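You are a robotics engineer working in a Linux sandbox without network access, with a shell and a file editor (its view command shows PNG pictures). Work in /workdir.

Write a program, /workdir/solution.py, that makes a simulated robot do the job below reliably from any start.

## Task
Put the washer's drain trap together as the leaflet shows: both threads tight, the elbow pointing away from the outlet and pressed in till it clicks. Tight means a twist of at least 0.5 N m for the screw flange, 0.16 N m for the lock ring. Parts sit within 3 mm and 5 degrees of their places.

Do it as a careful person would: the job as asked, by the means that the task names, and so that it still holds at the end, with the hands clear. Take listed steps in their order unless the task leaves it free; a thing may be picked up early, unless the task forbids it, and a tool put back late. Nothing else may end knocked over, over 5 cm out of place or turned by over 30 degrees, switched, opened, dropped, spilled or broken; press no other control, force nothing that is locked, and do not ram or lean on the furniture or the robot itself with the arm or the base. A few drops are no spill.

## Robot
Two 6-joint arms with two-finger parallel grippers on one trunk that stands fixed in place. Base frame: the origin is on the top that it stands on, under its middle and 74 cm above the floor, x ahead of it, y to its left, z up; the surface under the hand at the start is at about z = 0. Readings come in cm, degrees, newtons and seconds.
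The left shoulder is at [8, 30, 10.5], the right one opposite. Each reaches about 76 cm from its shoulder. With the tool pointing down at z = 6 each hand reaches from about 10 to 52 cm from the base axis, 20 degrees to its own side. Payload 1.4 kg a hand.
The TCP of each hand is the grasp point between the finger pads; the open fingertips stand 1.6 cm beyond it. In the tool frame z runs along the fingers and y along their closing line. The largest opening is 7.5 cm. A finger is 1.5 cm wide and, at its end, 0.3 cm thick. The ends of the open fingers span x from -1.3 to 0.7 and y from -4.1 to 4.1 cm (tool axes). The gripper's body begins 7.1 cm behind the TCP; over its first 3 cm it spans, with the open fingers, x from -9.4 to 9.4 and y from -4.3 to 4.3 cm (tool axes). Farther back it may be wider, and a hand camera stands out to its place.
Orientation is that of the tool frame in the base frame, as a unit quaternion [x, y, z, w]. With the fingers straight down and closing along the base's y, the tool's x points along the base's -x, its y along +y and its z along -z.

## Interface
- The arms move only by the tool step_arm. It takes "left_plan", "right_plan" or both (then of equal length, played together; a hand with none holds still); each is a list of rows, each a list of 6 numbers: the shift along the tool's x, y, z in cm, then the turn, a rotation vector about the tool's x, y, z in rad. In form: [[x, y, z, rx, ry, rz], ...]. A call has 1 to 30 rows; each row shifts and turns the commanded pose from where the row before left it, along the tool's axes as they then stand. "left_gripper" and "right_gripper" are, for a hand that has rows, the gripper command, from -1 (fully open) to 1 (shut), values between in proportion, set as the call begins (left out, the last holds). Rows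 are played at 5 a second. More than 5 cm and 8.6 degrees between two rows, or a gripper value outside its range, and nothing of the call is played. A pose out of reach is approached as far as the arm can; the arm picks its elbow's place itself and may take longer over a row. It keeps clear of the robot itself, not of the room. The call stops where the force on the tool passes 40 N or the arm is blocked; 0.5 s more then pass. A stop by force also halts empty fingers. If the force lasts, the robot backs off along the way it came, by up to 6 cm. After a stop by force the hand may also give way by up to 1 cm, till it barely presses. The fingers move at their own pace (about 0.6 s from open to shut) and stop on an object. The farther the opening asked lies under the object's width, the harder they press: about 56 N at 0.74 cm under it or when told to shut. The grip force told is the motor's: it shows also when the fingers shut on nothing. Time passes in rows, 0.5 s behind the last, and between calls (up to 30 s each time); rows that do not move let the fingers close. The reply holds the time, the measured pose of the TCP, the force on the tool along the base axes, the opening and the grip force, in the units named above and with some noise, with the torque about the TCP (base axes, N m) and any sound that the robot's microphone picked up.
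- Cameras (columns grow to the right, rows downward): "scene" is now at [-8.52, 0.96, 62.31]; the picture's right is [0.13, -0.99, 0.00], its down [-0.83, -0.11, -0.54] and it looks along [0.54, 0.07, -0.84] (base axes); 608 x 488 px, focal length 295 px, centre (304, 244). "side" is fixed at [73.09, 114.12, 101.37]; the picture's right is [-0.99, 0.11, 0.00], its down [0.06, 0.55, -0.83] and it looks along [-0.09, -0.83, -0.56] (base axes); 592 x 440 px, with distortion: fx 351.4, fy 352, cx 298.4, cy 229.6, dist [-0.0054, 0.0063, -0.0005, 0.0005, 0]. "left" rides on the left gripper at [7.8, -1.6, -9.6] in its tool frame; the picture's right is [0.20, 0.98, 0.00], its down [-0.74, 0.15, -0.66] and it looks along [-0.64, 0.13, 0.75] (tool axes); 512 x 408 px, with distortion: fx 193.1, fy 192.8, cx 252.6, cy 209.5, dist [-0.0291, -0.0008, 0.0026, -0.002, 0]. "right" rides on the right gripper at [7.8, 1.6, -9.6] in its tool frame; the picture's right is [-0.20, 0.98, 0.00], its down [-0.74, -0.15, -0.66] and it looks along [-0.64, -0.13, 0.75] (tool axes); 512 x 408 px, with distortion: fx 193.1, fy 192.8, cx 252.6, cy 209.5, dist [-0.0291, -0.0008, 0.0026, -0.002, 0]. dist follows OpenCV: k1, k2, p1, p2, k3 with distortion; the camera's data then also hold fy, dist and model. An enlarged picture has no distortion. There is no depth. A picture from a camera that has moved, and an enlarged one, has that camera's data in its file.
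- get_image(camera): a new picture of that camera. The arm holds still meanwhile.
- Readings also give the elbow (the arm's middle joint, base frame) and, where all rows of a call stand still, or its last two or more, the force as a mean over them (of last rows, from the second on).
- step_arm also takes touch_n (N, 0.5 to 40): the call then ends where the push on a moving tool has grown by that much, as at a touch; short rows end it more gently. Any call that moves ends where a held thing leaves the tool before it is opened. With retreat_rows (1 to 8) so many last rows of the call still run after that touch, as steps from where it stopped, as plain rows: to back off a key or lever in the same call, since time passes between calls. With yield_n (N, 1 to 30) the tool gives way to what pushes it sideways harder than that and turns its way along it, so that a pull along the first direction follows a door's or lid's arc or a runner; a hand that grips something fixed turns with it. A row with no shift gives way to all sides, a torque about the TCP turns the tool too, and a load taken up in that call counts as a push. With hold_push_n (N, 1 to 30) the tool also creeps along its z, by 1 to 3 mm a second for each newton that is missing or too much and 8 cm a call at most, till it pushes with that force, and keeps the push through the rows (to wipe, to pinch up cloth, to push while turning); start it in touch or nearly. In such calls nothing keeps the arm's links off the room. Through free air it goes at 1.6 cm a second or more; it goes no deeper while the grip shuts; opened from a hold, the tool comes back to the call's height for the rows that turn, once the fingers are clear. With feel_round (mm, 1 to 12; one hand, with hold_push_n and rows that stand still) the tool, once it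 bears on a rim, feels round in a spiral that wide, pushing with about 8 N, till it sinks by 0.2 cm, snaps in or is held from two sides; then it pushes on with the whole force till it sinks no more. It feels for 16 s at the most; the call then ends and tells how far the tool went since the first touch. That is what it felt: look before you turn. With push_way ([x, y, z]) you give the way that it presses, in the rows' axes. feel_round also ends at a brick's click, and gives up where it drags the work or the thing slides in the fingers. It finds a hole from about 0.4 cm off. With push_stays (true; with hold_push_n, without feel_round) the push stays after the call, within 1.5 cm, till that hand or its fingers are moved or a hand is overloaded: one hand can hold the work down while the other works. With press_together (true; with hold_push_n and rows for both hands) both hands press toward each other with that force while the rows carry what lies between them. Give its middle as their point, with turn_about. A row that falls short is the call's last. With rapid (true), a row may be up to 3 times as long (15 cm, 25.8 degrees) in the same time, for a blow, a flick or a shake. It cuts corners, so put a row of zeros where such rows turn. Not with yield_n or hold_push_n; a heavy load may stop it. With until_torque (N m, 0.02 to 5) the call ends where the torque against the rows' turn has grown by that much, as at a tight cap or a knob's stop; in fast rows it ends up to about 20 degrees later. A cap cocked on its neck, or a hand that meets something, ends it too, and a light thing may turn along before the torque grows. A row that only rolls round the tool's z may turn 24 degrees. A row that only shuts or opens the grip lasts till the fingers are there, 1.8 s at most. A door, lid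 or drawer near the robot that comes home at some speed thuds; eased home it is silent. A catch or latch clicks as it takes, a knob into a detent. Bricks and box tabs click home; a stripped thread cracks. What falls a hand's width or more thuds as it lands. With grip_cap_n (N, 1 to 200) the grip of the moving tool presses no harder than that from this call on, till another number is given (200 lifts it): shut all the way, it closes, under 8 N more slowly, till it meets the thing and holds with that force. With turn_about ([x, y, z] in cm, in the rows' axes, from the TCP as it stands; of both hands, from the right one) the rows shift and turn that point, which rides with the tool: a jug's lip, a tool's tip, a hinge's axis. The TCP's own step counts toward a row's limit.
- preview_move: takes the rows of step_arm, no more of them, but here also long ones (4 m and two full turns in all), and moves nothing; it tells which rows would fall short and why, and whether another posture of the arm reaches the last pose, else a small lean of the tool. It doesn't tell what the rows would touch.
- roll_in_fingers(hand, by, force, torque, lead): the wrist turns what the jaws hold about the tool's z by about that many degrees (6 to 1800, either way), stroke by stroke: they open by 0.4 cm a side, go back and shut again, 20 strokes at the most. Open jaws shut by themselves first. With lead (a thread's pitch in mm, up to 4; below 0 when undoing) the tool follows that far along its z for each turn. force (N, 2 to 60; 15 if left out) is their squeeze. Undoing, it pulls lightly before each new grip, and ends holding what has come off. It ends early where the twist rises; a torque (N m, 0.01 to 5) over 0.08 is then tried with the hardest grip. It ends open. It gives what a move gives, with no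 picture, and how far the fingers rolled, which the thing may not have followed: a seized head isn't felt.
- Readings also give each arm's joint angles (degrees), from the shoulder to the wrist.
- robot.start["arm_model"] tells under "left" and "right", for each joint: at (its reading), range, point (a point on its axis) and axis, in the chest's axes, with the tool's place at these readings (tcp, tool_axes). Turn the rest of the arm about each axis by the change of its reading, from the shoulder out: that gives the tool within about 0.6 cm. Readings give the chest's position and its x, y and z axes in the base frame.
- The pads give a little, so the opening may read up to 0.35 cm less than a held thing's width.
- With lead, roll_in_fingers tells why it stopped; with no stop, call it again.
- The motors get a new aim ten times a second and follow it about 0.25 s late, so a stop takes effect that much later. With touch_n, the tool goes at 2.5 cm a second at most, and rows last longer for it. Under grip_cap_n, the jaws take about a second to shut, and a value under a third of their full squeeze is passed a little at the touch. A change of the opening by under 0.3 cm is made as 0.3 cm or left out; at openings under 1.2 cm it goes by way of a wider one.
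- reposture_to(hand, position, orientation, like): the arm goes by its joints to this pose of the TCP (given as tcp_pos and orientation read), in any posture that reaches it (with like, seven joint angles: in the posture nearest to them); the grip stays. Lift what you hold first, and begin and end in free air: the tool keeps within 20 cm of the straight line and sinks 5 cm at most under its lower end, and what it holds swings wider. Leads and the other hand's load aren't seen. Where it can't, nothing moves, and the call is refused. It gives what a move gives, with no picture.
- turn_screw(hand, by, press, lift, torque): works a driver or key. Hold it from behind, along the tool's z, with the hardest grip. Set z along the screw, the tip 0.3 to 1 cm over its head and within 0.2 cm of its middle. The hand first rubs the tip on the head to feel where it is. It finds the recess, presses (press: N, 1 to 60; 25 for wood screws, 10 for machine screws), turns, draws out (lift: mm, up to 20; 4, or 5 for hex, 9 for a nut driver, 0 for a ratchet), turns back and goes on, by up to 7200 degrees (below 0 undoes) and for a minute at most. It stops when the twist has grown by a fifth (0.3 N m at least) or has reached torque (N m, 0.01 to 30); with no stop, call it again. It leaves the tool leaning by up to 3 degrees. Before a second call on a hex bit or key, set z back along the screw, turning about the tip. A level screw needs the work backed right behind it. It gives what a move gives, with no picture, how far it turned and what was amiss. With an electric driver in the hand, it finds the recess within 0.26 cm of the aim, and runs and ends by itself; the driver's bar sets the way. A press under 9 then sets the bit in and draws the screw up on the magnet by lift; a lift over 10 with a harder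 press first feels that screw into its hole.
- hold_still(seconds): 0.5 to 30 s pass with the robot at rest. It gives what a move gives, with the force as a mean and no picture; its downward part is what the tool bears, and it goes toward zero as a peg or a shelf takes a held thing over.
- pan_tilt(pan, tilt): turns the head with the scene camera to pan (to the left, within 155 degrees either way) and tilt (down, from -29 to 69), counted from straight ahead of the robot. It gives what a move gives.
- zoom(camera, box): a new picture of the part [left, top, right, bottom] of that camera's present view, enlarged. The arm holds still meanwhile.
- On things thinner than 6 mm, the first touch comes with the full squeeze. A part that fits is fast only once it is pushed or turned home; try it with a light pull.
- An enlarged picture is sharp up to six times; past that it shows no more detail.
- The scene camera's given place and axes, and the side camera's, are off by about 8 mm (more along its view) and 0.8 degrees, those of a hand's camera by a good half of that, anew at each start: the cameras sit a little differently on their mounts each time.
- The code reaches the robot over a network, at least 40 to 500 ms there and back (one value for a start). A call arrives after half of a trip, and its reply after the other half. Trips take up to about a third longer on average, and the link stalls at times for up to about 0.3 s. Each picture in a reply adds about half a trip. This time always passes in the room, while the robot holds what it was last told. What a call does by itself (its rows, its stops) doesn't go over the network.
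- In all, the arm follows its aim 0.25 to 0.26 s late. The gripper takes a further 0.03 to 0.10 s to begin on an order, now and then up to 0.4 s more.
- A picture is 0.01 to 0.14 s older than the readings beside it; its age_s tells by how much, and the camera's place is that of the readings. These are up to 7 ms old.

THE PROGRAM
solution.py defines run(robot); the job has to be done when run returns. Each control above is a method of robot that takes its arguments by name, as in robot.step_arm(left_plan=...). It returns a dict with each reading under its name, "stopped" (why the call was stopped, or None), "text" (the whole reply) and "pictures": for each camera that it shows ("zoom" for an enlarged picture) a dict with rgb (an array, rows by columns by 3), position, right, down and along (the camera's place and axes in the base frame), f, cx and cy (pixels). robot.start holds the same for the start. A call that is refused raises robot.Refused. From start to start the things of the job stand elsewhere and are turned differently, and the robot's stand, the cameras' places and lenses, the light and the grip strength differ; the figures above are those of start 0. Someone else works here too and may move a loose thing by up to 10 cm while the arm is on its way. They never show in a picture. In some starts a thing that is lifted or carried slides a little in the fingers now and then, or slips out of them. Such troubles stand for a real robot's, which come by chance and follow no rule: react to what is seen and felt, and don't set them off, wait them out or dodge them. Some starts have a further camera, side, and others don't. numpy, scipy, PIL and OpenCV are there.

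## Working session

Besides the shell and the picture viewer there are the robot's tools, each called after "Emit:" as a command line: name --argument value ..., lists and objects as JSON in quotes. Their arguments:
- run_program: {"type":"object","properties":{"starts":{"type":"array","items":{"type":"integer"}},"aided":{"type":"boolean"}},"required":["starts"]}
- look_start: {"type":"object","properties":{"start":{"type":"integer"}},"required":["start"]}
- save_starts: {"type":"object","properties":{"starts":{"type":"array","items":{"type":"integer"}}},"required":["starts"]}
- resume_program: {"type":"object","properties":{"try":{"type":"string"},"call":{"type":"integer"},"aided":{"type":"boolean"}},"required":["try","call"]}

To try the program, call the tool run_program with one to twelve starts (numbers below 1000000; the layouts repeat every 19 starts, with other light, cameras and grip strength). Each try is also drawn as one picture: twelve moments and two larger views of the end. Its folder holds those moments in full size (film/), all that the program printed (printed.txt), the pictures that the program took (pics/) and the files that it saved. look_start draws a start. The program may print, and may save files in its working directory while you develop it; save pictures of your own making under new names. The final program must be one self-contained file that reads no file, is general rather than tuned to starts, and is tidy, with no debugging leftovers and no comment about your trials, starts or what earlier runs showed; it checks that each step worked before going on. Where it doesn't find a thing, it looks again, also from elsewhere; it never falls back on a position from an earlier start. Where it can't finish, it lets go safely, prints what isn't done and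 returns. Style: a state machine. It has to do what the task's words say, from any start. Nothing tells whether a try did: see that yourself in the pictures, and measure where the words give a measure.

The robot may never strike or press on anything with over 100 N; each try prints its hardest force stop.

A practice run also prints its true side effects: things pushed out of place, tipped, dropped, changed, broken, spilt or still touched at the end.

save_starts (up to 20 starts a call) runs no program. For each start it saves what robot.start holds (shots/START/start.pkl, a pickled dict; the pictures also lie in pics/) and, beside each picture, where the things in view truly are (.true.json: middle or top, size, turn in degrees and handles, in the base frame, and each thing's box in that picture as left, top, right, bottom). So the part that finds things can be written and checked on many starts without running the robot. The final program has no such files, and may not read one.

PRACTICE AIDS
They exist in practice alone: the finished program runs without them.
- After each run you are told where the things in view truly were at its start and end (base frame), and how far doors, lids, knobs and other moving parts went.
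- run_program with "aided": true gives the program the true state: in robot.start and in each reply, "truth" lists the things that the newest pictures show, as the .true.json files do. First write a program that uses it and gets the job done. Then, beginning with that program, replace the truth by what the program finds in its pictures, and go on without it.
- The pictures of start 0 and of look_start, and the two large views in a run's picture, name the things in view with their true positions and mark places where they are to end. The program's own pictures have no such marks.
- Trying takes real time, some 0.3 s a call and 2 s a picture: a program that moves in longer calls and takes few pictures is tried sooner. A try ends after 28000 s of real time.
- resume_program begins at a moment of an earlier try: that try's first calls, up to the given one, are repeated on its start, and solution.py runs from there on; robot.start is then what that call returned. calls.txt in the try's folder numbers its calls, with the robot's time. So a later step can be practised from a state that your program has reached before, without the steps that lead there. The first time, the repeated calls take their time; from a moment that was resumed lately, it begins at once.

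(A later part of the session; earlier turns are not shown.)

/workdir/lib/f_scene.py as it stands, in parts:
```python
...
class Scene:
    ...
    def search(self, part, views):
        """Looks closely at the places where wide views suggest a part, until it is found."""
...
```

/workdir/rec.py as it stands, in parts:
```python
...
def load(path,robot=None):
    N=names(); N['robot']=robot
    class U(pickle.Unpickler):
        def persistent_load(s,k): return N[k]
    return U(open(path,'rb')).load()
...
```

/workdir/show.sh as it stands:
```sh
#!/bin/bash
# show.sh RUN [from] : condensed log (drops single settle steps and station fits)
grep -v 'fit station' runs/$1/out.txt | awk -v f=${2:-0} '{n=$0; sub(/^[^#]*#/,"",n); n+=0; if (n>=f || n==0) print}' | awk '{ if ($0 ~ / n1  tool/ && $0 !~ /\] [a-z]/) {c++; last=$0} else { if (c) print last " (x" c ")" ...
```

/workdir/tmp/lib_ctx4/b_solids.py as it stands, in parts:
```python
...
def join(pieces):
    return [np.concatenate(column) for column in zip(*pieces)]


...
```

```bash
cd /workdir; ./show.sh 036_start3 137 230 | head -48
```

```text
== #0 cup start cpu0 wall0 t0
  #137 fit cup v2 s0.56 e66 sh0.86 (0.17 0.07 3.63 t0.7@-172 y20) c[0.14 0.06 6.43] from(0.14 0.01 3.69 t0.8@-144 y20) TRUE [0.1 0.1 6.3] t0 y71.0
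== #137 cup next_part cpu30 wall324 t248
== #137 gasket pick cpu30 wall324 t248
  #138 r n22  tool(-12.89 -43.65 30.37 t132.0@-23 y-23) w6.47 g0 F[1.  0.  1.9] M[-0.03 -0.1  -0.02] 
  #139 l n11  tool(-1.57 20.64 13.06 t166.2@-75 y-69) w7.50 g0 F[-4.6 -0.1 -3.3] M[ 0.04 -0.02  0.08] 
  #140 fit gasket v1 s0.74 e51 sh0.91 (3.49 20.95 2.02 t0.2@-6 y-0) c[ 3.49 20.95  2.32] from(3.58 20.95 2.07 t0.1@-49 y-0) TRUE [ 3.5 21.   2.4] t0 y-90.0
  #141 l n7 open2.4  tool(-1.79 20.37 6.80 t165.1@-80 y-81) w2.37 g0 F[0.6 0.2 3. ] M[ 0.05  0.04 -0.06] 
  #142 fit gasket v1 s0.64 e41 sh0.92 (3.56 20.87 2.11 t0.2@-67 y-0) c[ 3.56 20.87  2.41] from(3.49 20.95 2.02 t0.2@-6 y-0) TRUE [ 3.5 21.   2.4] t0 y-90.0
  #143 l n2  tool(-1.50 20.25 5.51 t165.0@-80 y-80) w2.37 g0 F[0.9 0.1 2.2] M[-0.07  0.04 -0.04] 
  #145 l n1  tool(-1.75 20.31 5.45 t165.3@-81 y-83) w2.37 g0 F[-0.4  0.2  0.7] M[-0.03 -0.02 -0.03]  (x2)
  #146 l n3  tool(-1.43 20.30 4.55 t165.2@-80 y-79) w2.37 g0 F[0.3 0.2 3.4] M[0.02 0.06 0.03] 
  #147 l n1  tool(-1.73 20.32 3.93 t165.3@-80 y-81) w2.37 g0 F[ 0.1 -0.1  1.2] M[0.05 0.03 0.05]  (x1)
  #148 l n4 open0.0 {'grip_cap_n': 20} tool(-1.73 20.33 3.67 t165.4@-82 y-83) w0.82 g40 F[0.5 0.7 3.4] M[ 0.05 -0.01  0.05] 
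  #149 l n6  tool(-1.74 20.32 7.01 t165.5@-83 y-86) w0.80 g39 F[-0.4 -0.5 -2.5] M[ 0.   -0.03  0.04] 
  #150 fit gasket v1 s0.75 e44 sh0.76 (3.42 20.98 5.44 t0.5@-6 y-0) c[ 3.42 20.98  5.74] from(3.54 20.81 5.42 t0.4@-34 y-0) TRUE [ 3.4 21.1  5.9] t0 y-89.0
== #150 gasket carry cpu31 wall352 t272
  #151 l n3  tool(0.17 17.75 10.96 t163.7@-65 y-50) w0.80 g39 F[ 0.2  0.3 -1.9] M[-0.07 -0.02 -0.06] 
  #152 l n12  tool(-2.76 -1.90 17.15 t158.9@-46 y-47) w0.80 g38 F[-3.7  4.3 -3.7] M[-0.03 -0.02 -0.04] 
  #153 l n2  tool(-3.68 -3.57 13.25 t165.9@-43 y-45) w0.80 g40 F[-3.6  5.  -4. ] M[-0.04 -0.02 -0.03] 
  #154 fit gasket v1 s0.73 e43 sh0.77 (-0.02 0.26 11.80 t0.2@-37 y39) c[-0.02  0.26 12.1 ] from(0.02 0.18 11.71 t0.5@-25 y39) TRUE [-0.2  0.3 12.2] t0 y-48.0
  #155 r n14  tool(0.17 -16.53 21.20 t142.5@67 y55) w6.47 g0 F[-4.2 -2.1 -3.5] M[-0.1   0.09 -0.09] 
  #157 fit gasket v2 s0.67 e67 sh0.79 (-0.20 0.26 12.03 t0.4@5 y40) c[-0.2   0.26 12.33] from(-0.02 0.26 11.80 t0.2@-37 y39) TRUE [-0.2  0.3 12.2] t0 y-48.0
== #157 gasket align cpu32 wall375 t283
  #158 l n5  tool(-3.20 -3.89 11.99 t165.4@-40 y-41) w0.80 g39 F[ 5.5 -4.2  3.3] M[ 0.02  0.09 -0.03] 
  #159 l n5  tool(-3.38 -3.85 11.96 t165.2@-39 y-39) w0.80 g40 F[ 3.5 -2.4  2.3] M[ 0.01  0.08 -0.06] 
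  #161 fit gasket v2 s0.60 e57 sh0.79 (0.01 -0.05 10.58 t0.8@163 y40) c[ 0.01 -0.04 10.88] from(0.05 0.02 10.69 t0.3@-169 y40) TRUE [ 0.   0.  10.8] t1 y-47.0
== #161 gasket insert cpu32 wall387 t288
  #162 l n3  tool(-3.38 -4.01 12.00 t164.4@-39 y-40) w0.80 g39 F[ 4.7 -2.6  5.7] M[ 0.06  0.04 -0.05] 
  #164 fit gasket v2 s0.61 e58 sh0.79 (-0.02 -0.05 10.58 t1.3@154 y40) c[-0.02 -0.05 10.88] from(0.01 -0.17 10.62 t1.3@150 y40) TRUE [ 0.   0.  10.8] t1 y-47.0
  #165 l n4  tool(-3.44 -4.02 12.01 t164.3@-40 y-41) w0.80 g39 F[-1.3 -0.5  8.2] M[ 0.08 -0.04  0.08] 
  #167 fit gasket v2 s0.59 e56 sh0.79 (0.02 -0.09 10.55 t1.2@140 y40) c[ 0.01 -0.09 10.85] from(-0.02 -0.13 10.61 t1.4@148 y40) TRUE [ 0.   0.  10.7] t1 y-48.0
  #168 l n2  tool(-3.31 -4.12 12.66 t164.4@-41 y-42) w0.80 g39 F[-2.1  2.3 -1.8] M[ 0.01 -0.06  0.  ] 
PRINT Setback: the gasket caught on its way in.
== #168 gasket align cpu33 wall407 t297
  #169 l n5  tool(-3.45 -3.92 12.00 t165.7@-41 y-42) w0.80 g39 F[ 5.5 -3.   3.2] M[-0.02  0.07 -0.05] 
  #171 fit gasket v2 s0.43 e28 sh0.79 (-0.11 0.09 10.40 t1.6@37 y40) c[-0.1  0.1 10.7] from(-0.04 -0.04 10.51 t0.3@-6 y40) TRUE [-0.1  0.2 10.7] t0 y-48.0
  #172 l n5  tool(-3.53 -3.80 11.96 t165.5@-35 y-31) w0.80 g39 F[ 4.8 -3.2  3.9] M[ 0.04  0.08 -0.03] 
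  #174 fit gasket v2 s0.62 e60 sh0.79 (-0.15 0.16 10.67 t1.5@-130 y40) c[-0.15  0.15 10.97] from(-0.03 0.11 10.55 t0.2@54 y40) TRUE [-0.2  0.2 10.9] t1 y-48.0
  #175 l n5  tool(-3.54 -3.82 11.93 t165.5@-40 y-41) w0.80 g39 F[ 5.7 -3.   3.5] M[ 0.03  0.08 -0.02] 
  #177 fit gasket v2 s0.60 e57 sh0.79 (-0.02 0.22 10.57 t0.3@-167 y40) c[-0.03  0.22 10.87] from(-0.12 0.04 10.55 t0.3@-158 y40) TRUE [ 0.   0.3 10.8] t0 y-48.0
  #178 l n5  tool(-3.51 -3.87 11.94 t165.4@-41 y-42) w0.80 g39 F[ 5.  -3.6  3. ] M[ 0.    0.06 -0.05] 
  #179 l n5  tool(-3.52 -3.96 11.94 t165.5@-42 y-44) w0.80 g40 F[ 5.2 -4.   2.8] M[-0.01  0.06 -0.05] 
  #181 fit gasket v2 s0.42 e28 sh0.79 (-0.20 -0.07 10.40 t1.8@49 y40) c[-0.19 -0.07 10.7 ] from(0.03 0.02 10.55 t0.2@95 y40) TRUE [-0.2  0.  10.7] t0 y-48.0
  #182 l n5  tool(-3.43 -3.92 12.03 t165.3@-36 y-33) w0.80 g39 F[ 4.3 -2.4  1.6] M[-0.01  0.08 -0.05] 
  #184 fit gasket v2 s0.62 e60 sh0.80 (-0.04 0.01 10.76 t1.2@-132 y40) c[-0.04  0.   11.06] from(-0.04 -0.06 10.59 t0.4@70 y40) TRUE [ 0.   0.  10.9] t1 y-48.0
== #184 gasket insert cpu35 wall451 t313
  #185 l n3  tool(-3.34 -4.04 11.97 t164.2@-36 y-33) w0.80 g39 F[ 4.4 -3.2  5.3] M[ 0.04  0.03 -0.05] 
```

```bash
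cd /workdir; ls runs/036_start3/dbg | grep -E '^(0150|0164|0167)'; cat mont.py; cat rec.py | head -70
```

```text
0150_040_gasket_0.jpg
0164_044_gasket_0.jpg
0164_044_gasket_1.jpg
0167_045_gasket_0.jpg
0167_045_gasket_1.jpg
import sys, cv2, numpy as np
def mont(files, out, cols=2, scale=1.0, labels=None):
    ims=[cv2.imread(f) if isinstance(f,str) else f for f in files]
    ims=[cv2.resize(i,None,fx=scale,fy=scale,interpolation=cv2.INTER_AREA if scale<1 else cv2.INTER_CUBIC) for i in ims]
    h=max(i.shape[0] for i in ims); w=max(i.shape[1] for i in ims)
    rows=(len(ims)+cols-1)//cols
    M=np.zeros((rows*h,cols*w,3),np.uint8)
    for k,i in enumerate(ims):
        r,c=divmod(k,cols); M[r*h:r*h+i.shape[0],c*w:c*w+i.shape[1]]=i
        lab=labels[k] if labels else (files[k].split('/')[-1][:-4] if isinstance(files[k],str) else '')
        cv2.putText(M,lab,(c*w+4,r*h+14),cv2.FONT_HERSHEY_SIMPLEX,0.45,(0,0,0),3)
        cv2.putText(M,lab,(c*w+4,r*h+14),cv2.FONT_HERSHEY_SIMPLEX,0.45,(0,255,255),1)
    cv2.imwrite(out,M)
if __name__=='__main__':
    mont(sys.argv[4:],sys.argv[1],int(sys.argv[2]),float(sys.argv[3]))
"dev: records calls; replays them offline"
import pickle,copy
class Rec:
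    def __init__(s,robot):
        s.r=robot; s.start=robot.start; s.Refused=robot.Refused; s.i=0; s.f=open('log.pkl','wb'); s.truth={}; s.put(('start',{},robot.start))
    def put(s,e):
        pickle.dump(e,s.f); s.f.flush()
        if isinstance(e[2],dict):
            for t in e[2].get('truth') or []: s.truth[t['name']]=t
    def __getattr__(s,n):
        f=getattr(s.r,n)
        def g(**k):
            try: r=f(**k)
            except s.Refused as x: s.put((n,k,str(x))); s.i+=1; raise
            s.i+=1; s.put((n,k,r)); return r
        return g
    def save(s): s.f.close()
def entries(path):
    with open(path,'rb') as f:
        while True:
            try: e=pickle.load(f)
            except EOFError: return
            if isinstance(e,list): yield from e
            else: yield e
class Replay:
    class Refused(Exception): pass
    def __init__(s,path,skip=0):
        s.log=entries(path); s.start=next(s.log)[2]; s.i=0
        for _ in range(skip): s.start=next(s.log)[2]
    def __getattr__(s,n):
        def g(**k):
            s.i+=1; e=next(s.log); assert e[0]==n,(s.i,e[0],n)
            if isinstance(e[2],str): raise s.Refused(e[2])
            return e[2]
        return g
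def names():
    import d_things,f_scene
    return {k:v for m in (d_things,f_scene) for k,v in vars(m).items() if isinstance(v,d_things.Shape)}
def dump(obj,path,robot=None):
    N={id(v):k for k,v in names().items()}; N[id(robot)]='robot'
    class P(pickle.Pickler):
        def persistent_id(s,o): return N.get(id(o)) if o is not None else None
    with open(path,'wb') as f: P(f).dump(obj)
def load(path,robot=None):
    N=names(); N['robot']=robot
    class U(pickle.Unpickler):
        def persistent_load(s,k): return N[k]
    return U(open(path,'rb')).load()
TRUE={'cup':'water seal cup','gasket':'flange gasket','flange':'screw flange','pipe':'odour pipe','basket':'lint basket','lock ring':'lock ring','bush':'rubber bush','elbow':'hose elbow'}
```

```bash
cd /workdir; python mont.py tmp/m.png 2 1.4 runs/036_start3/dbg/0164_044_gasket_0.jpg runs/036_start3/dbg/0164_044_gasket_1.jpg runs/036_start3/dbg/0167_045_gasket_0.jpg runs/036_start3/dbg/0167_045_gasket_1.jpg; cat dev.py | head -40
```

```text
import sys,pickle; sys.path[:0]=['/workdir/lib','/workdir']
from d_things import *
from mont import mont
np.set_printoptions(suppress=True,linewidth=170,precision=2)
def draw(view, items, scale=1, gamma=.8):
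    im=cv2.cvtColor(np.clip(view.image,0,255).astype(np.uint8),cv2.COLOR_RGB2BGR); im=(255*(im/255.)**gamma).astype(np.uint8); im=cv2.resize(im,None,fx=scale,fy=scale,interpolation=cv2.INTER_CUBIC)
    for k,(sh,T) in enumerate(items):
        for u in Outline(view,sh,T).pixels: cv2.circle(im,tuple((((u+.5)*scale-.5)*16).round().astype(int)),12,[(255,0,255),(0,255,255),(255,255,0)][k%3],-1,cv2.LINE_AA,4)
    return im
def tpose(t,shape):
    "upright truth -> pose"
    return shift(*(np.array(t['centre'])-shape.centre))
```

View /workdir/tmp/m.png

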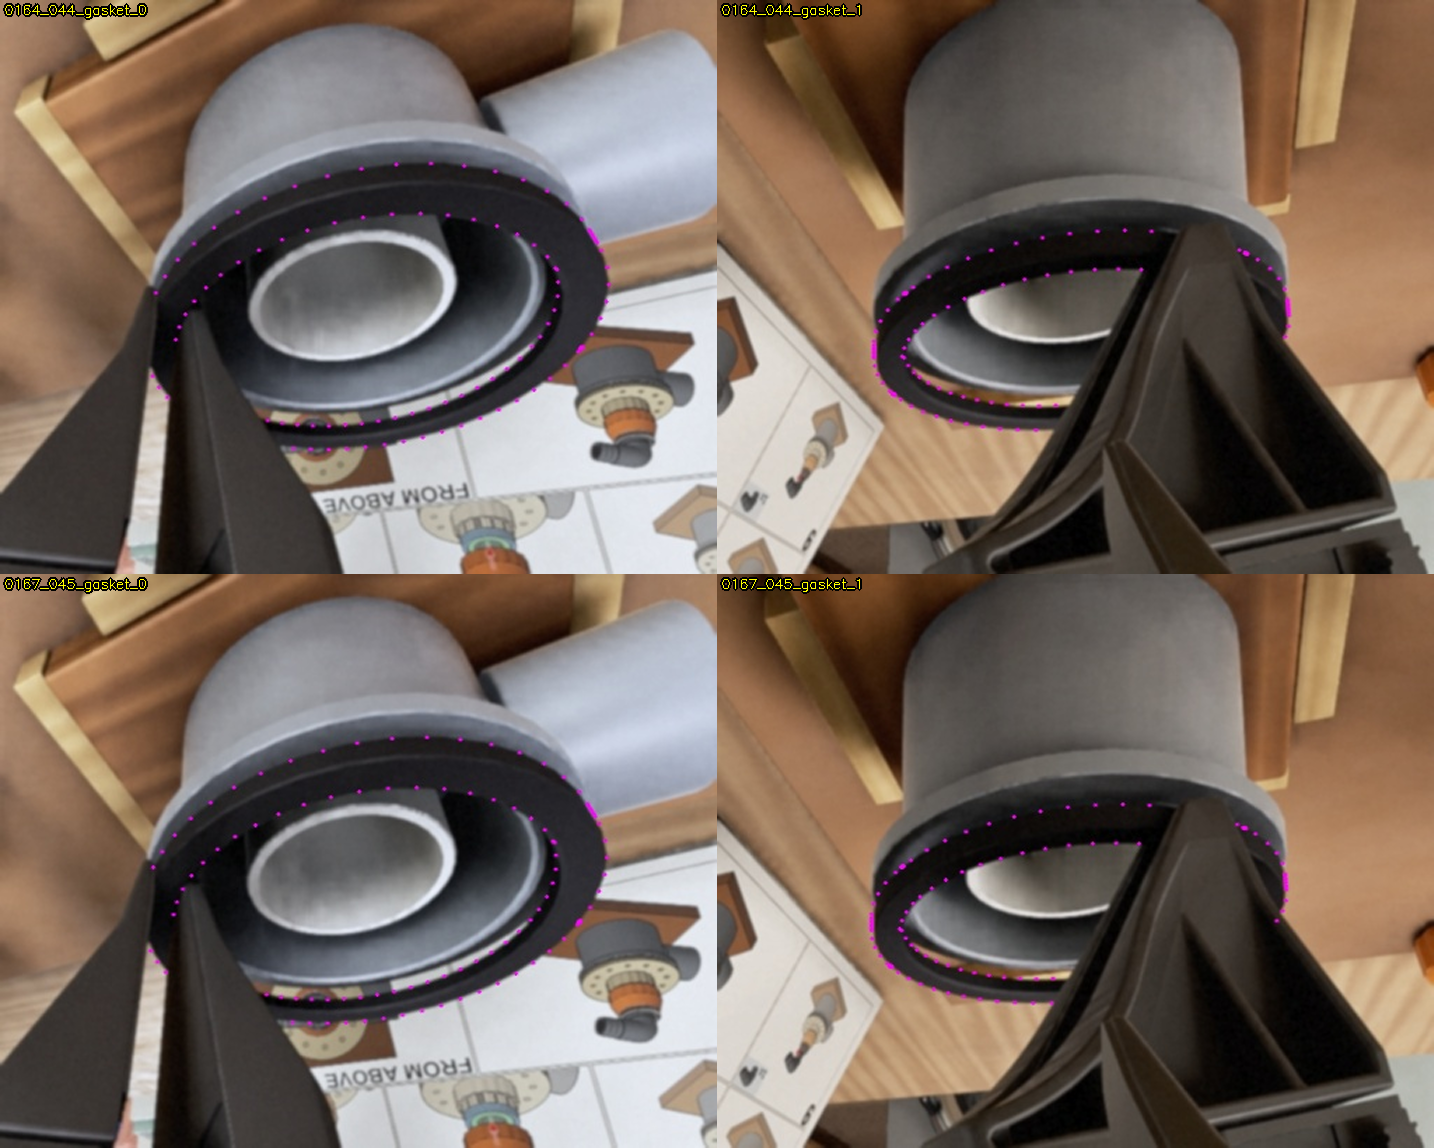

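```bash
cd /workdir; cat > tmp/sink.py <<'E'
import re,sys,glob,numpy as np
for f in sorted(glob.glob('runs/036_*/out.txt')):
    prev=None; out=[]; st=''
    for l in open(f):
        if l.startswith('=='): st=l.split()[2]+'.'+l.split()[3]
        m=re.search(r' (n\d+) (.*)tool\(([-\d.]+) ([-\d.]+) ([-\d.]+) t([\d.]+)',l)
        if not m: continue
        p=np.array(m.group(3,4,5),float)
        if 'open0.0' in m.group(2) and 'pick' in st: out.append('%s[%s] %.2f/%.2f'%(st[:4],pn,np.hypot(*(p-prev)[:2]),(p-prev)[2]))
        prev=p; pn=m.group(1)
    print(f[5:16],' '.join(out))
E
python tmp/sink.py; ./show.sh 036_start5 73 230 | sed -n 2,60p
```

```text
036_start1/ cup.[n1] 0.00/0.00 gask[n1] 0.05/0.04 flan[n1] 0.01/-0.02 pipe[n1] 0.05/-0.04
036_start12 
036_start15 cup.[n1] 0.13/-0.17 gask[n1] 0.13/-0.10
036_start3/ cup.[n1] 0.11/0.12 gask[n1] 0.01/-0.26
036_start5/ cup.[n1] 0.02/-0.06 cup.[n1] 0.11/-0.10 gask[n1] 0.00/0.02 flan[n1] 0.04/-0.04 pipe[n1] 0.04/-0.05 pipe[n1] 0.07/-0.03 pipe[n1] 0.03/-0.03 pipe[n1] 0.03/0.00
036_start8/ cup.[n1] 0.09/-0.02 gask[n1] 0.01/-0.03 flan[n1] 0.01/-0.01 pipe[n1] 0.01/-0.12 pipe[n1] 0.03/0.00 pipe[n1] 0.05/-0.11 pipe[n1] 0.03/-0.01
  #73 fit cup v1 s0.59 e57 sh1.00 (3.32 -17.00 0.86 t0.3@-135 y0) c[  3.31 -17.01   3.66] from(3.35 -16.88 0.90 t0.0@0 y0) TRUE [  3.3 -17.1   3.7] t0 y97.0
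  #73 fit cup v1 s0.37 e6 sh0.97 (0.79 -18.09 3.52 t88.3@23 y113) c[  3.37 -17.     3.61] from(0.77 -17.95 3.76 t90.0@22 y112) TRUE [  3.3 -17.1   3.7] t0 y97.0
  #73 fit cup v1 s0.61 e21 sh1.00 (3.29 -17.02 6.64 t179.4@14 y-153) c[  3.32 -17.01   3.84] from(3.35 -16.88 6.50 t180.0@-90 y0) TRUE [  3.3 -17.1   3.7] t0 y97.0
== #73 cup pick cpu22 wall174 t132
  #74 l n11  tool(-12.31 34.34 29.04 t135.7@21 y20) w7.50 g0 F[ 0.1 -2.2 -4.1] M[-0.05 -0.08  0.03] 
  #75 r n3  tool(2.63 -17.48 15.55 t159.0@30 y29) w7.47 g0 F[4.9 2.1 2.5] M[-0.1   0.02  0.01] 
  #76 fit cup v1 s0.60 e62 sh1.00 (3.47 -17.09 0.87 t0.2@133 y0) c[  3.46 -17.08   3.67] from(3.32 -17.00 0.86 t0.3@-135 y0) TRUE [  3.3 -17.1   3.7] t0 y97.0
  #77 r n6 open7.4  tool(2.93 -17.27 9.89 t157.9@30 y30) w7.47 g0 F[0.9 1.3 1.7] M[-0.01  0.04  0.08] 
  #78 fit cup v1 s0.54 e45 sh1.00 (3.40 -17.09 0.90 t0.2@80 y0) c[  3.4  -17.08   3.7 ] from(3.47 -17.09 0.87 t0.2@133 y0) TRUE [  3.3 -17.1   3.7] t0 y97.0
  #79 r n3  tool(3.06 -17.27 8.56 t157.6@30 y29) w7.47 g0 F[0.4 0.4 2.3] M[0.05 0.07 0.07] 
  #81 r n1  tool(3.05 -17.31 8.24 t158.0@30 y29) w7.47 g0 F[-2.7 -0.1 -0.2] M[ 0.04 -0.04 -0.02]  (x2)
  #82 r n3  tool(3.07 -17.31 7.45 t157.6@29 y29) w7.47 g0 F[1.2 0.  1.6] M[-0.02  0.07 -0.04] 
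  #83 r n1  tool(2.99 -17.35 6.79 t158.5@30 y30) w7.47 g0 F[ 0.6 -0.9  2.6] M[0.   0.04 0.03]  (x1)
  #84 r n4 open0.0 {'grip_cap_n': 15} tool(2.97 -17.36 6.73 t158.6@30 y30) w5.73 g15 F[ 0.9 -0.4  4. ] M[0.06 0.06 0.  ] 
  #85 r n6  tool(2.97 -17.32 9.85 t159.4@30 y30) w5.73 g15 F[-0.7  0.5 -3.1] M[ 0.03 -0.07 -0.06] 
  #86 fit cup v1 s0.45 e29 sh0.94 (3.19 -17.21 4.05 t1.1@35 y0) c[  3.23 -17.18   6.84] from(3.32 -17.08 4.02 t0.9@35 y0) TRUE [  3.1 -17.2   7. ] t1 y97.0
== #86 cup carry cpu22 wall198 t150
  #87 r n6  tool(4.14 -11.77 18.50 t153.8@32 y26) w5.73 g14 F[-4.9 -2.9 -3.7] M[ 0.05 -0.07  0.08] 
  #88 r n7  tool(-0.15 -0.52 17.97 t158.7@50 y49) w5.73 g14 F[-5.2 -5.6 -3.7] M[-0.01 -0.07  0.02] 
  #89 fit cup v1 s0.35 e15 sh0.95 (0.09 -0.21 12.25 t0.6@-159 y20) c[ 0.06 -0.22 15.05] from(0.16 -0.22 12.16 t0.4@111 y20) TRUE [-0.1 -0.2 14.9] t0 y117.0
PRINT Setback: the cup is not in the fingers.
   at feel:266 < carry:113
== #89 cup recover cpu23 wall207 t154
  #90 r n1  tool(-0.18 -0.48 17.95 t158.7@50 y50) w5.73 g15 F[-3.1 -3.1 -2.3] M[ 0.04 -0.07  0.04]  (x1)
  #91 r n2  tool(-0.29 -0.56 18.95 t158.9@50 y50) w5.73 g14 F[-5.8 -6.7 -4.9] M[ 0.   -0.06  0.  ] 
  #92 fit cup v1 s0.35 e13 sh0.95 (-0.07 -0.30 13.21 t0.3@156 y20) c[-0.09 -0.3  16.01] from(-0.02 -0.26 13.14 t0.5@74 y20) TRUE [-0.2 -0.3 15.9] t1 y117.0
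== #92 cup carry cpu24 wall213 t157
  #93 r n1  tool(-0.30 -0.61 16.94 t160.8@51 y51) w5.73 g14 F[6.6 5.3 2.8] M[-0.11  0.03  0.02]  (x1)
  #94 fit cup v1 s0.35 e15 sh0.95 (-0.00 -0.26 11.59 t0.5@64 y20) c[ 0.01 -0.23 14.39] from(-0.17 -0.44 11.12 t2.3@50 y20) TRUE [-0.1 -0.2 14.3] t1 y117.0
  #95 l n11  tool(-8.89 8.83 20.93 t136.9@-56 y-69) w7.50 g0 F[0.6 0.3 2.8] M[0.03 0.08 0.09] 
  #97 fit cup v2 s0.35 e18 sh0.95 (-0.01 -0.11 11.78 t0.6@69 y20) c[-0.   -0.08 14.58] from(-0.00 -0.26 11.59 t0.5@64 y20) TRUE [-0.1 -0.1 14.5] t1 y117.0
PRINT Setback: the cup is not seen in the fingers.
   at gauge:124 < carry:115
== #97 cup recover cpu24 wall224 t162
  #98 r n1  tool(-0.13 -0.40 17.48 t159.0@50 y50) w5.73 g15 F[5.  3.8 3.5] M[-0.07  0.05  0.  ]  (x1)
  #99 r n2  tool(-0.20 -0.45 18.42 t158.9@50 y50) w5.73 g15 F[-6.1 -5.1 -5.4] M[ 0.08 -0.03  0.  ] 
  #100 fit cup v1 s0.36 e16 sh0.95 (-0.07 -0.25 12.67 t0.2@111 y20) c[-0.07 -0.24 15.47] from(0.01 -0.17 12.73 t0.3@-159 y20) TRUE [-0.2 -0.2 15.3] t1 y117.0
== #100 cup carry cpu25 wall228 t165
  #101 r n1  tool(-0.15 -0.46 17.39 t159.7@50 y51) w5.73 g14 F[3.5 3.2 2.6] M[-0.04 -0.01  0.04]  (x1)
  #102 fit cup v1 s0.37 e17 sh0.95 (0.10 -0.16 11.72 t0.4@73 y20) c[ 0.1  -0.14 14.52] from(-0.00 -0.26 11.72 t0.6@69 y20) TRUE [-0.1 -0.1 14.4] t1 y117.0
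  #103 l n2  tool(-8.33 7.82 20.08 t137.0@-45 y-47) w7.50 g0 F[ 2.9 -0.4  2.5] M[ 0.07  0.03 -0.1 ] 
  #105 fit cup v2 s0.35 e19 sh0.95 (-0.07 -0.13 11.72 t0.9@59 y20) c[-0.05 -0.1  14.52] from(0.10 -0.16 11.72 t0.4@73 y20) TRUE [-0.1 -0.1 14.4] t1 y117.0
== #105 cup align cpu26 wall235 t168
  #106 r n5  tool(0.02 -0.20 15.71 t159.4@50 y50) w5.73 g14 F[3.4 4.6 2.1] M[-0.07 -0.01 -0.1 ] 
  #108 fit cup v2 s0.36 e20 sh0.95 (0.11 0.07 10.06 t0.6@47 y20) c[ 0.13  0.09 12.86] from(0.02 0.05 10.03 t0.7@58 y20) TRUE [ 0.1  0.1 12.7] t1 y117.0
== #108 cup insert cpu26 wall241 t171
  #109 r n3  tool(0.09 -0.18 14.91 t159.6@51 y51) w5.73 g14 F[3.8 5.  2.5] M[-0.08  0.   -0.07] 
  #111 fit cup v2 s0.35 e18 sh0.95 (0.19 0.09 9.25 t0.7@48 y20) c[ 0.22  0.12 12.05] from(0.16 0.07 9.26 t0.8@49 y20) TRUE [ 0.2  0.1 11.9] t1 y117.0
PRINT Setback: the cup is not seen in the fingers.
   at gauge:124 < insert:151
== #111 cup recover cpu26 wall246 t173
  #112 r n1  tool(0.10 -0.17 14.90 t159.5@51 y51) w5.73 g15 F[2.1 1.5 0.1] M[-0.01  0.04 -0.02]  (x1)
  #113 r n4  tool(0.06 -0.18 16.98 t159.4@50 y51) w5.73 g14 F[-6.3 -5.6 -5. ] M[ 0.01 -0.02 -0.13] 
  #114 fit cup v1 s0.37 e16 sh0.95 (0.12 -0.09 11.23 t0.7@47 y20) c[ 0.14 -0.06 14.03] from(0.15 0.10 11.34 t0.5@50 y20) TRUE [ 0.  -0.1 13.9] t1 y117.0
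== #114 cup set_down cpu27 wall251 t176
  #115 l n12  tool(-12.30 34.45 29.31 t135.0@21 y21) w7.50 g0 F[ 0.2 -1.  -3.4] M[ 0.01 -0.06  0.  ] 
  #116 r n3  tool(-3.97 -1.27 19.05 t157.4@54 y57) w5.73 g15 F[3.3 3.  3.3] M[-0.08 -0.04  0.02] 
  #117 r n15  tool(-24.68 -13.05 8.96 t159.4@68 y70) w5.73 g14 F[3.2 0.6 1.9] M[-0.05  0.01  0.06] 
  #118 r n9  tool(-24.66 -12.87 5.86 t158.9@68 y69) w5.73 g14 F[ 1.  -0.4  1.6] M[-0.05  0.06  0.07] 
```

```bash
cd /workdir; ls runs/036_start5/dbg | grep -E '^(0097|0555|0566)'; ./show.sh 036_start5 526 200 | sed -n 2,48p
```

```text
0097_029_cup_0.jpg
0097_029_cup_1.jpg
0555_128_pipe_0.jpg
0555_128_pipe_1.jpg
0566_132_pipe_0.jpg
0566_132_pipe_1.jpg
PRINT Setback: the cup is not in the fingers.
   at feel:266 < carry:113
PRINT Setback: the cup is not seen in the fingers.
   at gauge:124 < carry:115
PRINT Setback: the cup is not seen in the fingers.
   at gauge:124 < insert:151
PRINT Setback: the gasket caught on its way in.
PRINT Setback: the gasket caught on its way in.
PRINT Setback: the pipe caught on its way in.
PRINT Setback: the pipe caught on its way in.
PRINT Setback: the pipe caught on its way in.
PRINT Setback: the pipe caught on its way in.
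PRINT Setback: the pipe caught on its way in.
  #526 fit pipe v1 s0.48 e49 sh1.00 (-24.73 -12.19 -0.05 t0.4@54 y-0) c[-24.71 -12.16   4.65] from(-22.83 -10.55 0.57 t18.0@-135 y-45) TRUE [-24.8 -12.3   4.7] t0 y22.0
  #526 fit pipe v1 s0.27 e3 sh1.00 (-18.40 -3.02 1.26 t65.8@-119 y-26) c[-20.48  -6.76   3.18] from(-21.95 -16.32 4.71 t105.0@90 y180) TRUE [-24.8 -12.3   4.7] t0 y22.0
  #526 fit pipe v1 s0.30 e3 sh1.00 (-21.45 -11.08 9.88 t164.7@81 y3) c[-21.25  -9.86   5.35] from(-21.98 -11.05 9.65 t162.0@67 y-23) TRUE [-24.8 -12.3   4.7] t0 y22.0
== #526 pipe pick cpu73 wall1545 t771
  #527 r n11  tool(-13.21 -38.90 29.96 t132.5@-23 y-29) w5.52 g0 F[ 0.6  2.3 -4.3] M[ 0.   -0.07 -0.09] 
  #528 l n24  tool(-24.30 -11.29 18.74 t148.1@-100 y-100) w1.47 g0 F[-1.9  4.9 -3.2] M[ 0.08 -0.03  0.12] 
  #529 fit pipe v1 s0.57 e58 sh1.00 (-24.80 -12.43 0.09 t0.3@-28 y-0) c[-24.78 -12.44   4.79] from(-24.73 -12.19 -0.05 t0.4@54 y-0) TRUE [-24.8 -12.3   4.7] t0 y22.0
  #530 l n6 open6.4  tool(-24.38 -11.67 13.00 t148.4@-100 y-101) w6.36 g0 F[ 0.8 -0.9  1.8] M[ 0.11 -0.02  0.02] 
  #531 fit pipe v1 s0.57 e51 sh1.00 (-24.88 -12.55 0.23 t0.2@33 y-0) c[-24.86 -12.54   4.93] from(-24.80 -12.43 0.09 t0.3@-28 y-0) TRUE [-24.8 -12.3   4.7] t0 y22.0
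  #532 l n2  tool(-24.43 -11.75 11.66 t148.2@-100 y-101) w6.36 g0 F[ 2.  -4.   2.8] M[ 0.04  0.02 -0.08] 
  #533 l n1  tool(-24.67 -11.94 11.74 t147.8@-101 y-101) w6.36 g0 F[ 1.3 -1.4  0. ] M[ 0.07  0.03 -0.01]  (x1)
  #534 l n3  tool(-24.58 -11.91 10.73 t147.8@-100 y-99) w6.36 g0 F[ 0.8 -3.4  1.8] M[ 0.07  0.01 -0.07] 
  #538 l n1  tool(-24.67 -11.82 10.04 t148.6@-100 y-100) w6.36 g0 F[ 0.5  1.2 -0.5] M[-0.02 -0.02  0.  ]  (x4)
  #539 l n4 open0.0 {'grip_cap_n': 20} tool(-24.74 -11.83 10.01 t148.6@-100 y-100) w4.71 g17 F[ 1.4  1.8 -0.5] M[-0.08 -0.01  0.04] 
  #540 l n6  tool(-24.75 -11.88 13.21 t149.3@-101 y-101) w4.71 g16 F[-1.   1.4 -3.2] M[-0.04  0.02  0.07] 
  #541 fit pipe v1 s0.44 e28 sh0.96 (-24.74 -12.32 3.38 t0.9@-61 y-0) c[-24.7  -12.39   8.08] from(-24.89 -12.48 3.41 t0.6@-73 y-0) TRUE [-24.8 -12.1   8. ] t1 y21.0
== #541 pipe carry cpu74 wall1574 t795
  #542 l n4  tool(-21.62 -11.02 19.62 t142.5@-89 y-81) w4.71 g16 F[-0.5 -0.3 -3.9] M[-0.08 -0.01 -0.08] 
  #543 l n13  tool(-2.83 -1.53 30.43 t138.5@-45 y-42) w4.71 g16 F[-3.7  3.4 -6.4] M[-0.05 -0.07 -0.08] 
  #544 l n3  tool(-0.20 0.33 25.26 t149.4@-39 y-37) w4.71 g16 F[-5.9  4.  -7. ] M[-0.01 -0.06  0.01] 
  #545 fit pipe v1 s0.41 e23 sh0.96 (0.32 0.13 15.46 t1.0@-75 y60) c[ 0.34  0.06 20.15] from(0.34 0.01 15.48 t0.8@-84 y59) TRUE [ 0.1  0.1 20.2] t1 y81.0
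  #546 r n11  tool(-7.51 -11.49 22.85 t135.2@46 y29) w5.52 g0 F[-0.3 -0.2  1.4] M[-0.08  0.08 -0.08] 
  #548 fit pipe v2 s0.36 e14 sh0.96 (0.16 0.16 15.47 t1.1@-60 y60) c[ 0.21  0.09 20.17] from(0.32 0.13 15.46 t1.0@-75 y60) TRUE [ 0.1  0.1 20.2] t1 y81.0
== #548 pipe align cpu75 wall1594 t805
  #549 l n5  tool(0.05 0.39 23.81 t149.2@-38 y-36) w4.71 g16 F[ 5.8 -3.1  4.4] M[ 0.05  0.06 -0.06] 
  #550 l n5  tool(-0.33 0.23 23.94 t149.1@-38 y-36) w4.71 g17 F[ 4.7 -4.4  4.8] M[ 0.02  0.07 -0.09] 
  #552 fit pipe v2 s0.38 e18 sh0.96 (0.20 -0.06 14.16 t0.4@-72 y60) c[ 0.21 -0.09 18.86] from(0.08 -0.13 14.13 t0.6@-54 y60) TRUE [ 0.1 -0.1 18.9] t0 y82.0
== #552 pipe insert cpu76 wall1603 t809
  #553 l n4  tool(-0.14 0.14 22.46 t149.8@-37 y-35) w4.71 g17 F[ 5.2 -4.5  4.3] M[ 0.07  0.1  -0.05] 
  #555 fit pipe v2 s0.34 e11 sh0.89 (0.15 0.04 12.61 t2.1@-50 y60) c[ 0.27 -0.09 17.3 ] from(0.25 -0.07 12.67 t1.3@-57 y60) TRUE [ 0.2 -0.1 17.3] t1 y82.0
PRINT Setback: the pipe is not seen in the fingers.
   at gauge:124 < insert:151
== #555 pipe recover cpu76 wall1611 t812
  #556 l n1  tool(-0.15 0.16 22.47 t149.6@-37 y-35) w4.71 g16 F[-1.5  2.1 -2.8] M[-0.03  0.02 -0.03]  (x1)
```

```bash
cd /workdir; D=runs/036_start5/dbg; python mont.py tmp/m.png 2 1.3 $D/0097_029_cup_0.jpg $D/0097_029_cup_1.jpg $D/0555_128_pipe_0.jpg $D/0555_128_pipe_1.jpg
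```

```text
(no output)
```

View /workdir/tmp/m.png

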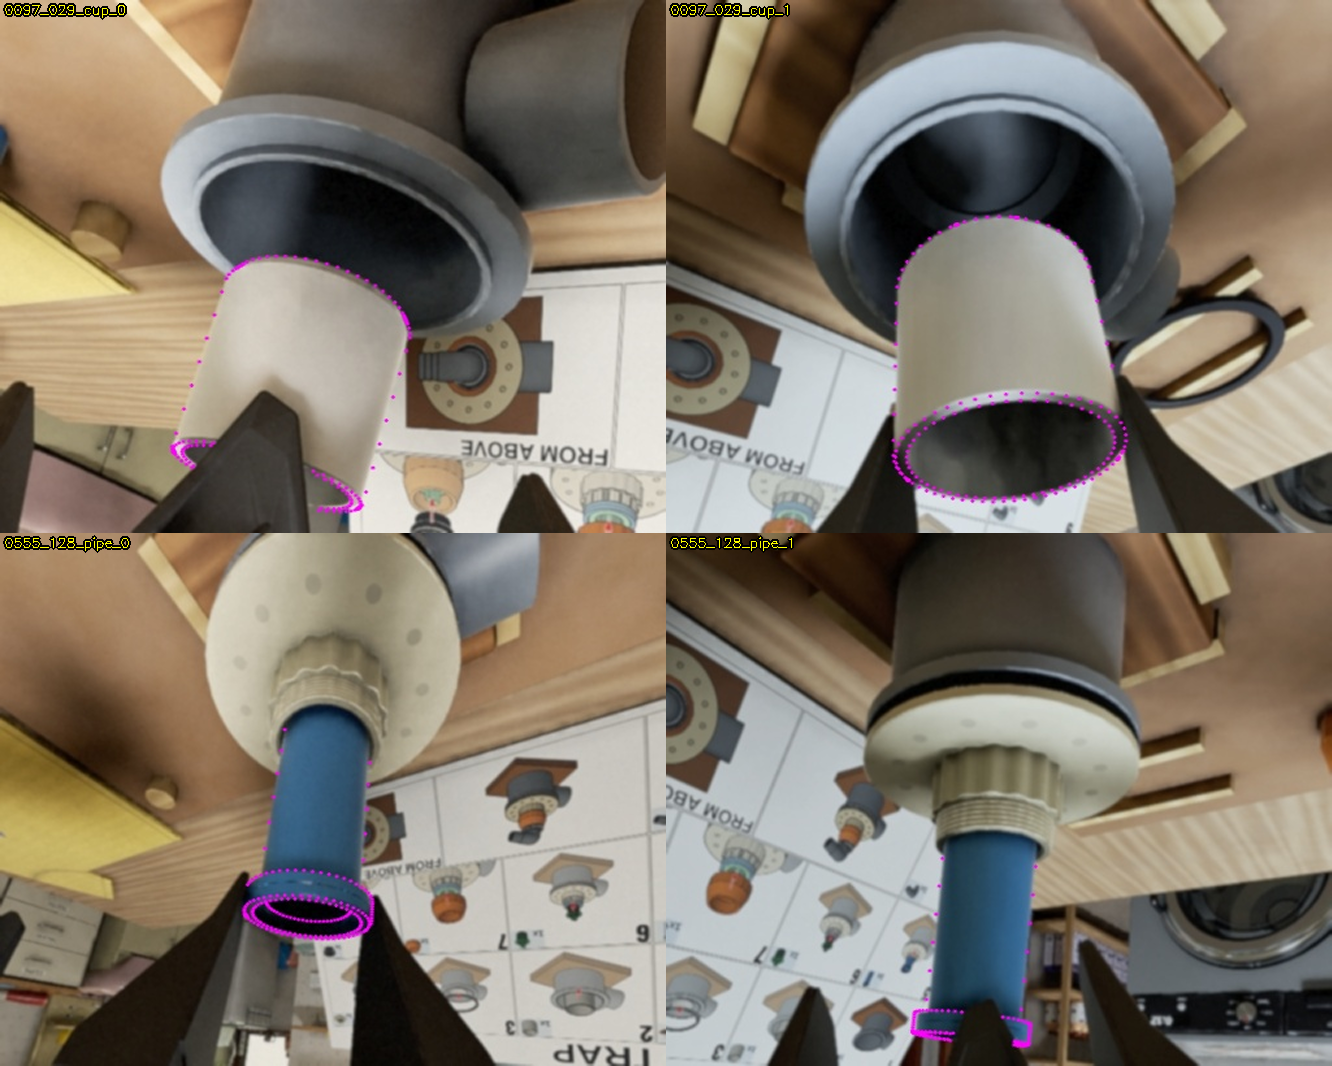

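```bash
cd /workdir; cat > tmp/sizes.py <<'E'
import json,glob,collections
S=collections.defaultdict(list)
for s in range(19):
    seen={}
    for f in glob.glob(f'shots/{s}/pics/*.true.json'):
        j=json.load(open(f)); 
        for t in (j if isinstance(j,list) else j.get('things',j)):
            seen[t['name']]=t
    for n,t in seen.items(): S[n].append((s,tuple(t.get('size',()))))
for n,v in S.items():
    print(n,collections.Counter(x for _,x in v).most_common(6))
E
python tmp/sizes.py; cat runs/036_start5/pics/$(ls runs/036_start5/pics | grep json | grep -v true | sed -n 40p)
```

```text
water seal cup [((5.8, 5.8, 5.6), 19)]
flange gasket [((11.4, 11.3, 0.6), 19)]
odour pipe [((4.8, 4.7, 9.4), 19)]
lint basket [((3.9, 3.8, 5.3), 19)]
rubber bush [((4.6, 4.5, 2.2), 19)]
screw flange [((11.6, 11.5, 4.8), 19)]
lock ring [((6.0, 5.8, 3.4), 18)]
hose elbow [((7.8, 3.6, 6.1), 19)]
yellow t-shirt [((), 19)]
trap pot [((16.2, 13.0, 9.2), 19)]
trap board [((60.0, 27.0, 2.9), 19)]
trap leaflet [((42.0, 19.3, 26.5), 19)]
clothes tray [((29.0, 25.0, 2.5), 5)]
clip-on peg [((3.3, 2.2, 7.6), 2)]
airer arm [((12.0, 1.4, 4.0), 2)]
folded green t-shirt [((18.9, 22.9, 2.1), 1)]
folded blue t-shirt [((18.9, 22.9, 2.1), 1)]
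{"position": [29.21, -19.24, 15.85], "right": [-0.2614, 0.9559, 0.1342], "down": [0.5012, 0.0156, 0.8652], "along": [0.8249, 0.2935, -0.483], "f": 547.0, "cx": 257.2, "cy": 386.0, "age_s": 0.031}
```

```bash
cd /workdir; cat tmp/collect.py; du -sh runs/036_start5/log.pkl tmp/cases_*; df -h . | tail -1; cat lib/b_solids.py | sed -n 1,192p
```

```text
"collect.py RUN CK : replays a run with the present code and stores every part fit (views, guesses, truth)"
import sys,os; sys.path[:0]=['/workdir/lib','/workdir']
import harness
from harness import *
run,ck=sys.argv[1],(sys.argv[2] if len(sys.argv)>2 else None)
os.makedirs('/workdir/tmp/replay',exist_ok=True); os.chdir('/workdir/tmp/replay')
CTX['draw']=0; cases=[]
def locate(views,shape,guesses,*a,**k):
    f=harness.locate(views,shape,guesses,*a,**k)
    if hasattr(shape,'name'):
        t=CTX['robot'].truth; vs=[]
        for v in views:
            w=copy.copy(v); w.image=v.image.astype(np.float16); w.tints={}; w.maps={}; vs.append(w)
        cases.append(dict(call=calls(),views=vs,name=shape.name,guesses=guesses,args=a,fit=f.pose,score=f.score,truth=t.get(rec.TRUE[shape.name]),pot=t.get('trap pot'),board=t.get('trap board')))
    return f
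import copy
for m in (f_scene,g_hands,h_job): m.locate=locate
J,s=begin(rec.Replay('/workdir/runs/%s/log.pkl'%run),ck and '/workdir/runs/'+ck)
drive(J,s)
rec.dump(cases,'/workdir/tmp/cases_%s.pkl'%run); print(len(cases))
166M	runs/036_start5/log.pkl
124M	tmp/cases_035_start0.pkl
/dev/vda        252G  5.2G   76G   7% /
from a_geom import *


# ------------------------------------------------------------------------------------------------------------ solids
# Each solid gives edges(eye): points, tangents, normals and weights of the lines that show in a picture;
# hits(eye, points): the share of the way to each point at which a ray meets it; gap(points): signed distances;
# and skin: points on its surface.

class Lathe:
    """A turned body. Profile rows are (r, z, mark); a corner with a negative mark shows only as a contour."""

    def __init__(self, profile):
        profile = np.array(profile, float)
        self.a, self.b, self.mark = profile[:, :2], np.roll(profile[:, :2], -1, 0), profile[:, 2]
        self.normal = unit(self.b - self.a)[:, ::-1] * [1, -1]
        self.length = norm(self.b - self.a)
        section = [a + t * (b - a) for a, b, n in zip(self.a, self.b, self.length)
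                   for t in np.arange(0, 1, 1 / np.ceil(n / 1.2))]
        self.skin = self.revolve(np.array(section), 20)

    @staticmethod
    def revolve(section, count):
        return (turn(2, midpoints(count) * 2 * np.pi)[:, :, ::2] @ section.T).transpose(2, 0, 1).reshape(-1, 3)

    def circles(self, eye):
        count, marked = 56, self.mark != 0
        after, before = self.normal[marked], np.roll(self.normal, 1, 0)[marked]
        points = self.revolve(self.a[marked], count)
        faces = [((eye - points) * self.revolve(n, count)).sum(1) > 0 for n in (after, before)]
        mark = np.repeat(self.mark[marked], count)
        weights = np.where(faces[0] != faces[1], np.abs(mark), np.maximum(mark, 0) * faces[0])
        return (points, unit(np.cross(Z, points)), self.revolve(unit(after + before), count),
                weights * 2 * np.pi * norm(points[:, :2]) / count)

    def flanks(self, eye, side):
        count, outer = 7, self.normal[:, 0] > .3
        at = (self.a[outer, None] + midpoints(count)[:, None] * (self.b - self.a)[outer, None]).reshape(-1, 2)
        n = np.repeat(self.normal[outer], count, 0)
        cos = (at[:, 0] - n[:, 1] * (eye[2] - at[:, 1]) / n[:, 0]) / max(norm(eye[:2]), 1e-6)
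        out = turn(2, heading_of(eye) + side * np.arccos(np.clip(cos, -1, 1)))[:, :, 0]
        return (at[:, :1] * out + at[:, 1:] * Z, n[:, :1] * Z - n[:, 1:] * out, n[:, :1] * out + n[:, 1:] * Z,
                np.repeat(self.length[outer] / count, count) * (np.abs(cos) < 1))

    def edges(self, eye):
        return join([self.circles(eye), self.flanks(eye, 1), self.flanks(eye, -1)])

    def hits(self, eye, points):
        ray = points - eye
        (r0, z0), (dr, dz) = self.a.T, (self.b - self.a).T
        dz = np.where(np.abs(dz) < 1e-3, 1e-3, dz)
        radius, growth = r0 + dr / dz * (eye[2] - z0), ray[:, 2:] * dr / dz
        a = (ray[:, :2] ** 2).sum(1)[:, None] - growth ** 2 + 1e-12
        b = (ray[:, :2] @ eye[:2])[:, None] - radius * growth
        square = b * b - a * (eye[:2] @ eye[:2] - radius ** 2)
        t = (-b + np.array([-1, 1])[:, None, None] * np.sqrt(np.abs(square))) / a
        along = (eye[2] + t * ray[:, 2:] - z0) / dz
        return np.where((square > 0) & (along >= 0) & (along <= 1) & (t > 0), t, np.inf).min((0, 2))

    def gap(self, points):
        p, side = np.c_[norm(points[:, :2]), points[:, 2]][:, None] - self.a, self.b - self.a
        t = np.clip((p * side).sum(2) / self.length ** 2, 0, 1)
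        crossed = ((p[..., 1] > 0) != (p[..., 1] > side[:, 1])) & ((p * self.normal).sum(2) * side[:, 1] < 0)
        return norm(p - t[..., None] * side).min(1) * np.where(crossed.sum(1) % 2, -1, 1)


class Hull:
    """A convex body; lines are pairs of corners whose edge shows."""

    def __init__(self, corners, lines=(), mark=1.):
        self.skin = np.array(corners, float)
        self.planes = np.unique(ConvexHull(self.skin).equations.round(6), axis=0)
        points, tangents, weights = [np.zeros((0, 3))], [np.zeros((0, 3))], [[]]
        for a, b in (self.skin[list(line)] for line in lines):
            count = int(np.clip(norm(b - a) * 2, 10, 40))
            points.append(a + midpoints(count)[:, None] * (b - a))
            tangents.append(np.tile(unit(b - a), (count, 1)))
            weights.append(np.full(count, mark * norm(b - a) / count))
        points = np.concatenate(points)
        normals = unit((self.heights(points) > -.02) @ self.planes[:, :3])
        self.lines = points, np.concatenate(tangents), normals, np.concatenate(weights)

    def heights(self, points):
        return points @ self.planes[:, :3].T + self.planes[:, 3]

    def edges(self, eye):
        return self.lines

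    def hits(self, eye, points):
        rate = (points - eye) @ self.planes[:, :3].T + 1e-12
        t = -self.heights(eye) / rate
        near, far = np.where(rate < 0, t, -np.inf).max(1), np.where(rate > 0, t, np.inf).min(1)
        return np.where((near < far) & (near > 0), near, np.inf)

    def gap(self, points):
        return self.heights(points).max(1)


def block(xs, ys, zs, mark=0.):
    """A box whose top edges show."""
    corners = [(x, y, z) for z in zs for y in ys for x in xs]
    return Hull(corners, [(4, 5), (5, 7), (7, 6), (6, 4)] if mark else (), mark)


class Bend:
    """A quarter turn of round tube about a centre, from direction u to direction v."""

    def __init__(self, centre, u, v, radius, tube):
        angle = midpoints(12)[:, None] * np.pi / 2
        self.out, self.tangent = np.cos(angle) * u + np.sin(angle) * v, np.cos(angle) * v - np.sin(angle) * u
        self.spine, self.radius, self.tube = centre + radius * self.out, radius, tube
        across = np.cross(u, v)
        self.skin = np.concatenate([self.spine + tube * (np.cos(a) * self.out + np.sin(a) * across)
                                    for a in np.arange(-2, 3) * np.pi / 4])

    def edges(self, eye):
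        sight = eye - self.spine
        sight -= self.tangent * (sight * self.tangent).sum(1)[:, None]
        cos, sight = np.minimum(self.tube / norm(sight), 1)[:, None], unit(sight)
        lines = []
        for side in (1, -1):
            n = cos * sight + side * np.sqrt(1 - cos ** 2) * np.cross(self.tangent, sight)
            length = np.maximum(self.radius + self.tube * (n * self.out).sum(1), 0) * np.pi / 2 / len(n)
            lines.append((self.spine + self.tube * n, self.tangent, n, length))
        return join(lines)

    def hits(self, eye, points):
        centres, ray = self.spine - eye, points - eye
        a, b = (ray * ray).sum(1)[:, None], ray @ centres.T
        square = b * b - a * ((centres ** 2).sum(1) - self.tube ** 2)
        return np.where((square > 0) & (b > 0), (b - np.sqrt(np.abs(square))) / a, np.inf).min(1)

    def gap(self, points):
        return norm(points[:, None] - self.spine).min(1) - self.tube


class Placed:
    """A solid or a shape at a pose."""

    def __init__(self, shape, place):
        self.shape, self.place, self.back, self.skin = shape, place, inv(place), apply(place, shape.skin)

    def edges(self, eye):
        points, tangents, normals, weights = self.shape.edges(apply(self.back, eye))
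        R = self.place[:3, :3]
        return apply(self.place, points), tangents @ R.T, normals @ R.T, weights

    def hits(self, eye, points):
        return self.shape.hits(apply(self.back, eye), apply(self.back, points))

    def gap(self, points):
        return self.shape.gap(apply(self.back, points))


def join(pieces):
    return [np.concatenate(column) for column in zip(*pieces)]


def bounding_ball(points):
    centre = (points.min(0) + points.max(0)) / 2
    return centre, norm(points - centre).max() * 1.02


class Shape:
    """Solids that move as one. The tint names its colour; of a plain shape only the contour shows."""

    def __init__(self, *solids, tint=None, plain=False):
        self.solids, self.tint, self.plain = solids, tint, plain
        self.balls = [bounding_ball(solid.skin) for solid in solids]
        self.skin = np.concatenate([solid.skin for solid in solids])
        self.centre, self.radius = bounding_ball(self.skin)

    def edges(self, eye):
        return join([solid.edges(eye) for solid in self.solids])

    def hits(self, eye, points):
        rays, first = unit(points - eye), np.full(len(points), np.inf)
        for solid, (centre, radius) in zip(self.solids, self.balls):
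            near = (rays @ (centre - eye)) ** 2 > norm(centre - eye) ** 2 - radius ** 2
            if near.any():
                first[near] = np.minimum(first[near], solid.hits(eye, points[near]))
        return first

    def gap(self, points, within=7.):
        """Distances to the shape; those above `within` are only lower bounds."""
        least = np.full(len(points), np.inf)
        for solid, (centre, radius) in zip(self.solids, self.balls):
            gap = norm(points - centre) - radius
            near = gap < np.minimum(least, within)
            if near.any():
                gap[near] = solid.gap(points[near])
            least = np.minimum(least, gap)
        return least
```

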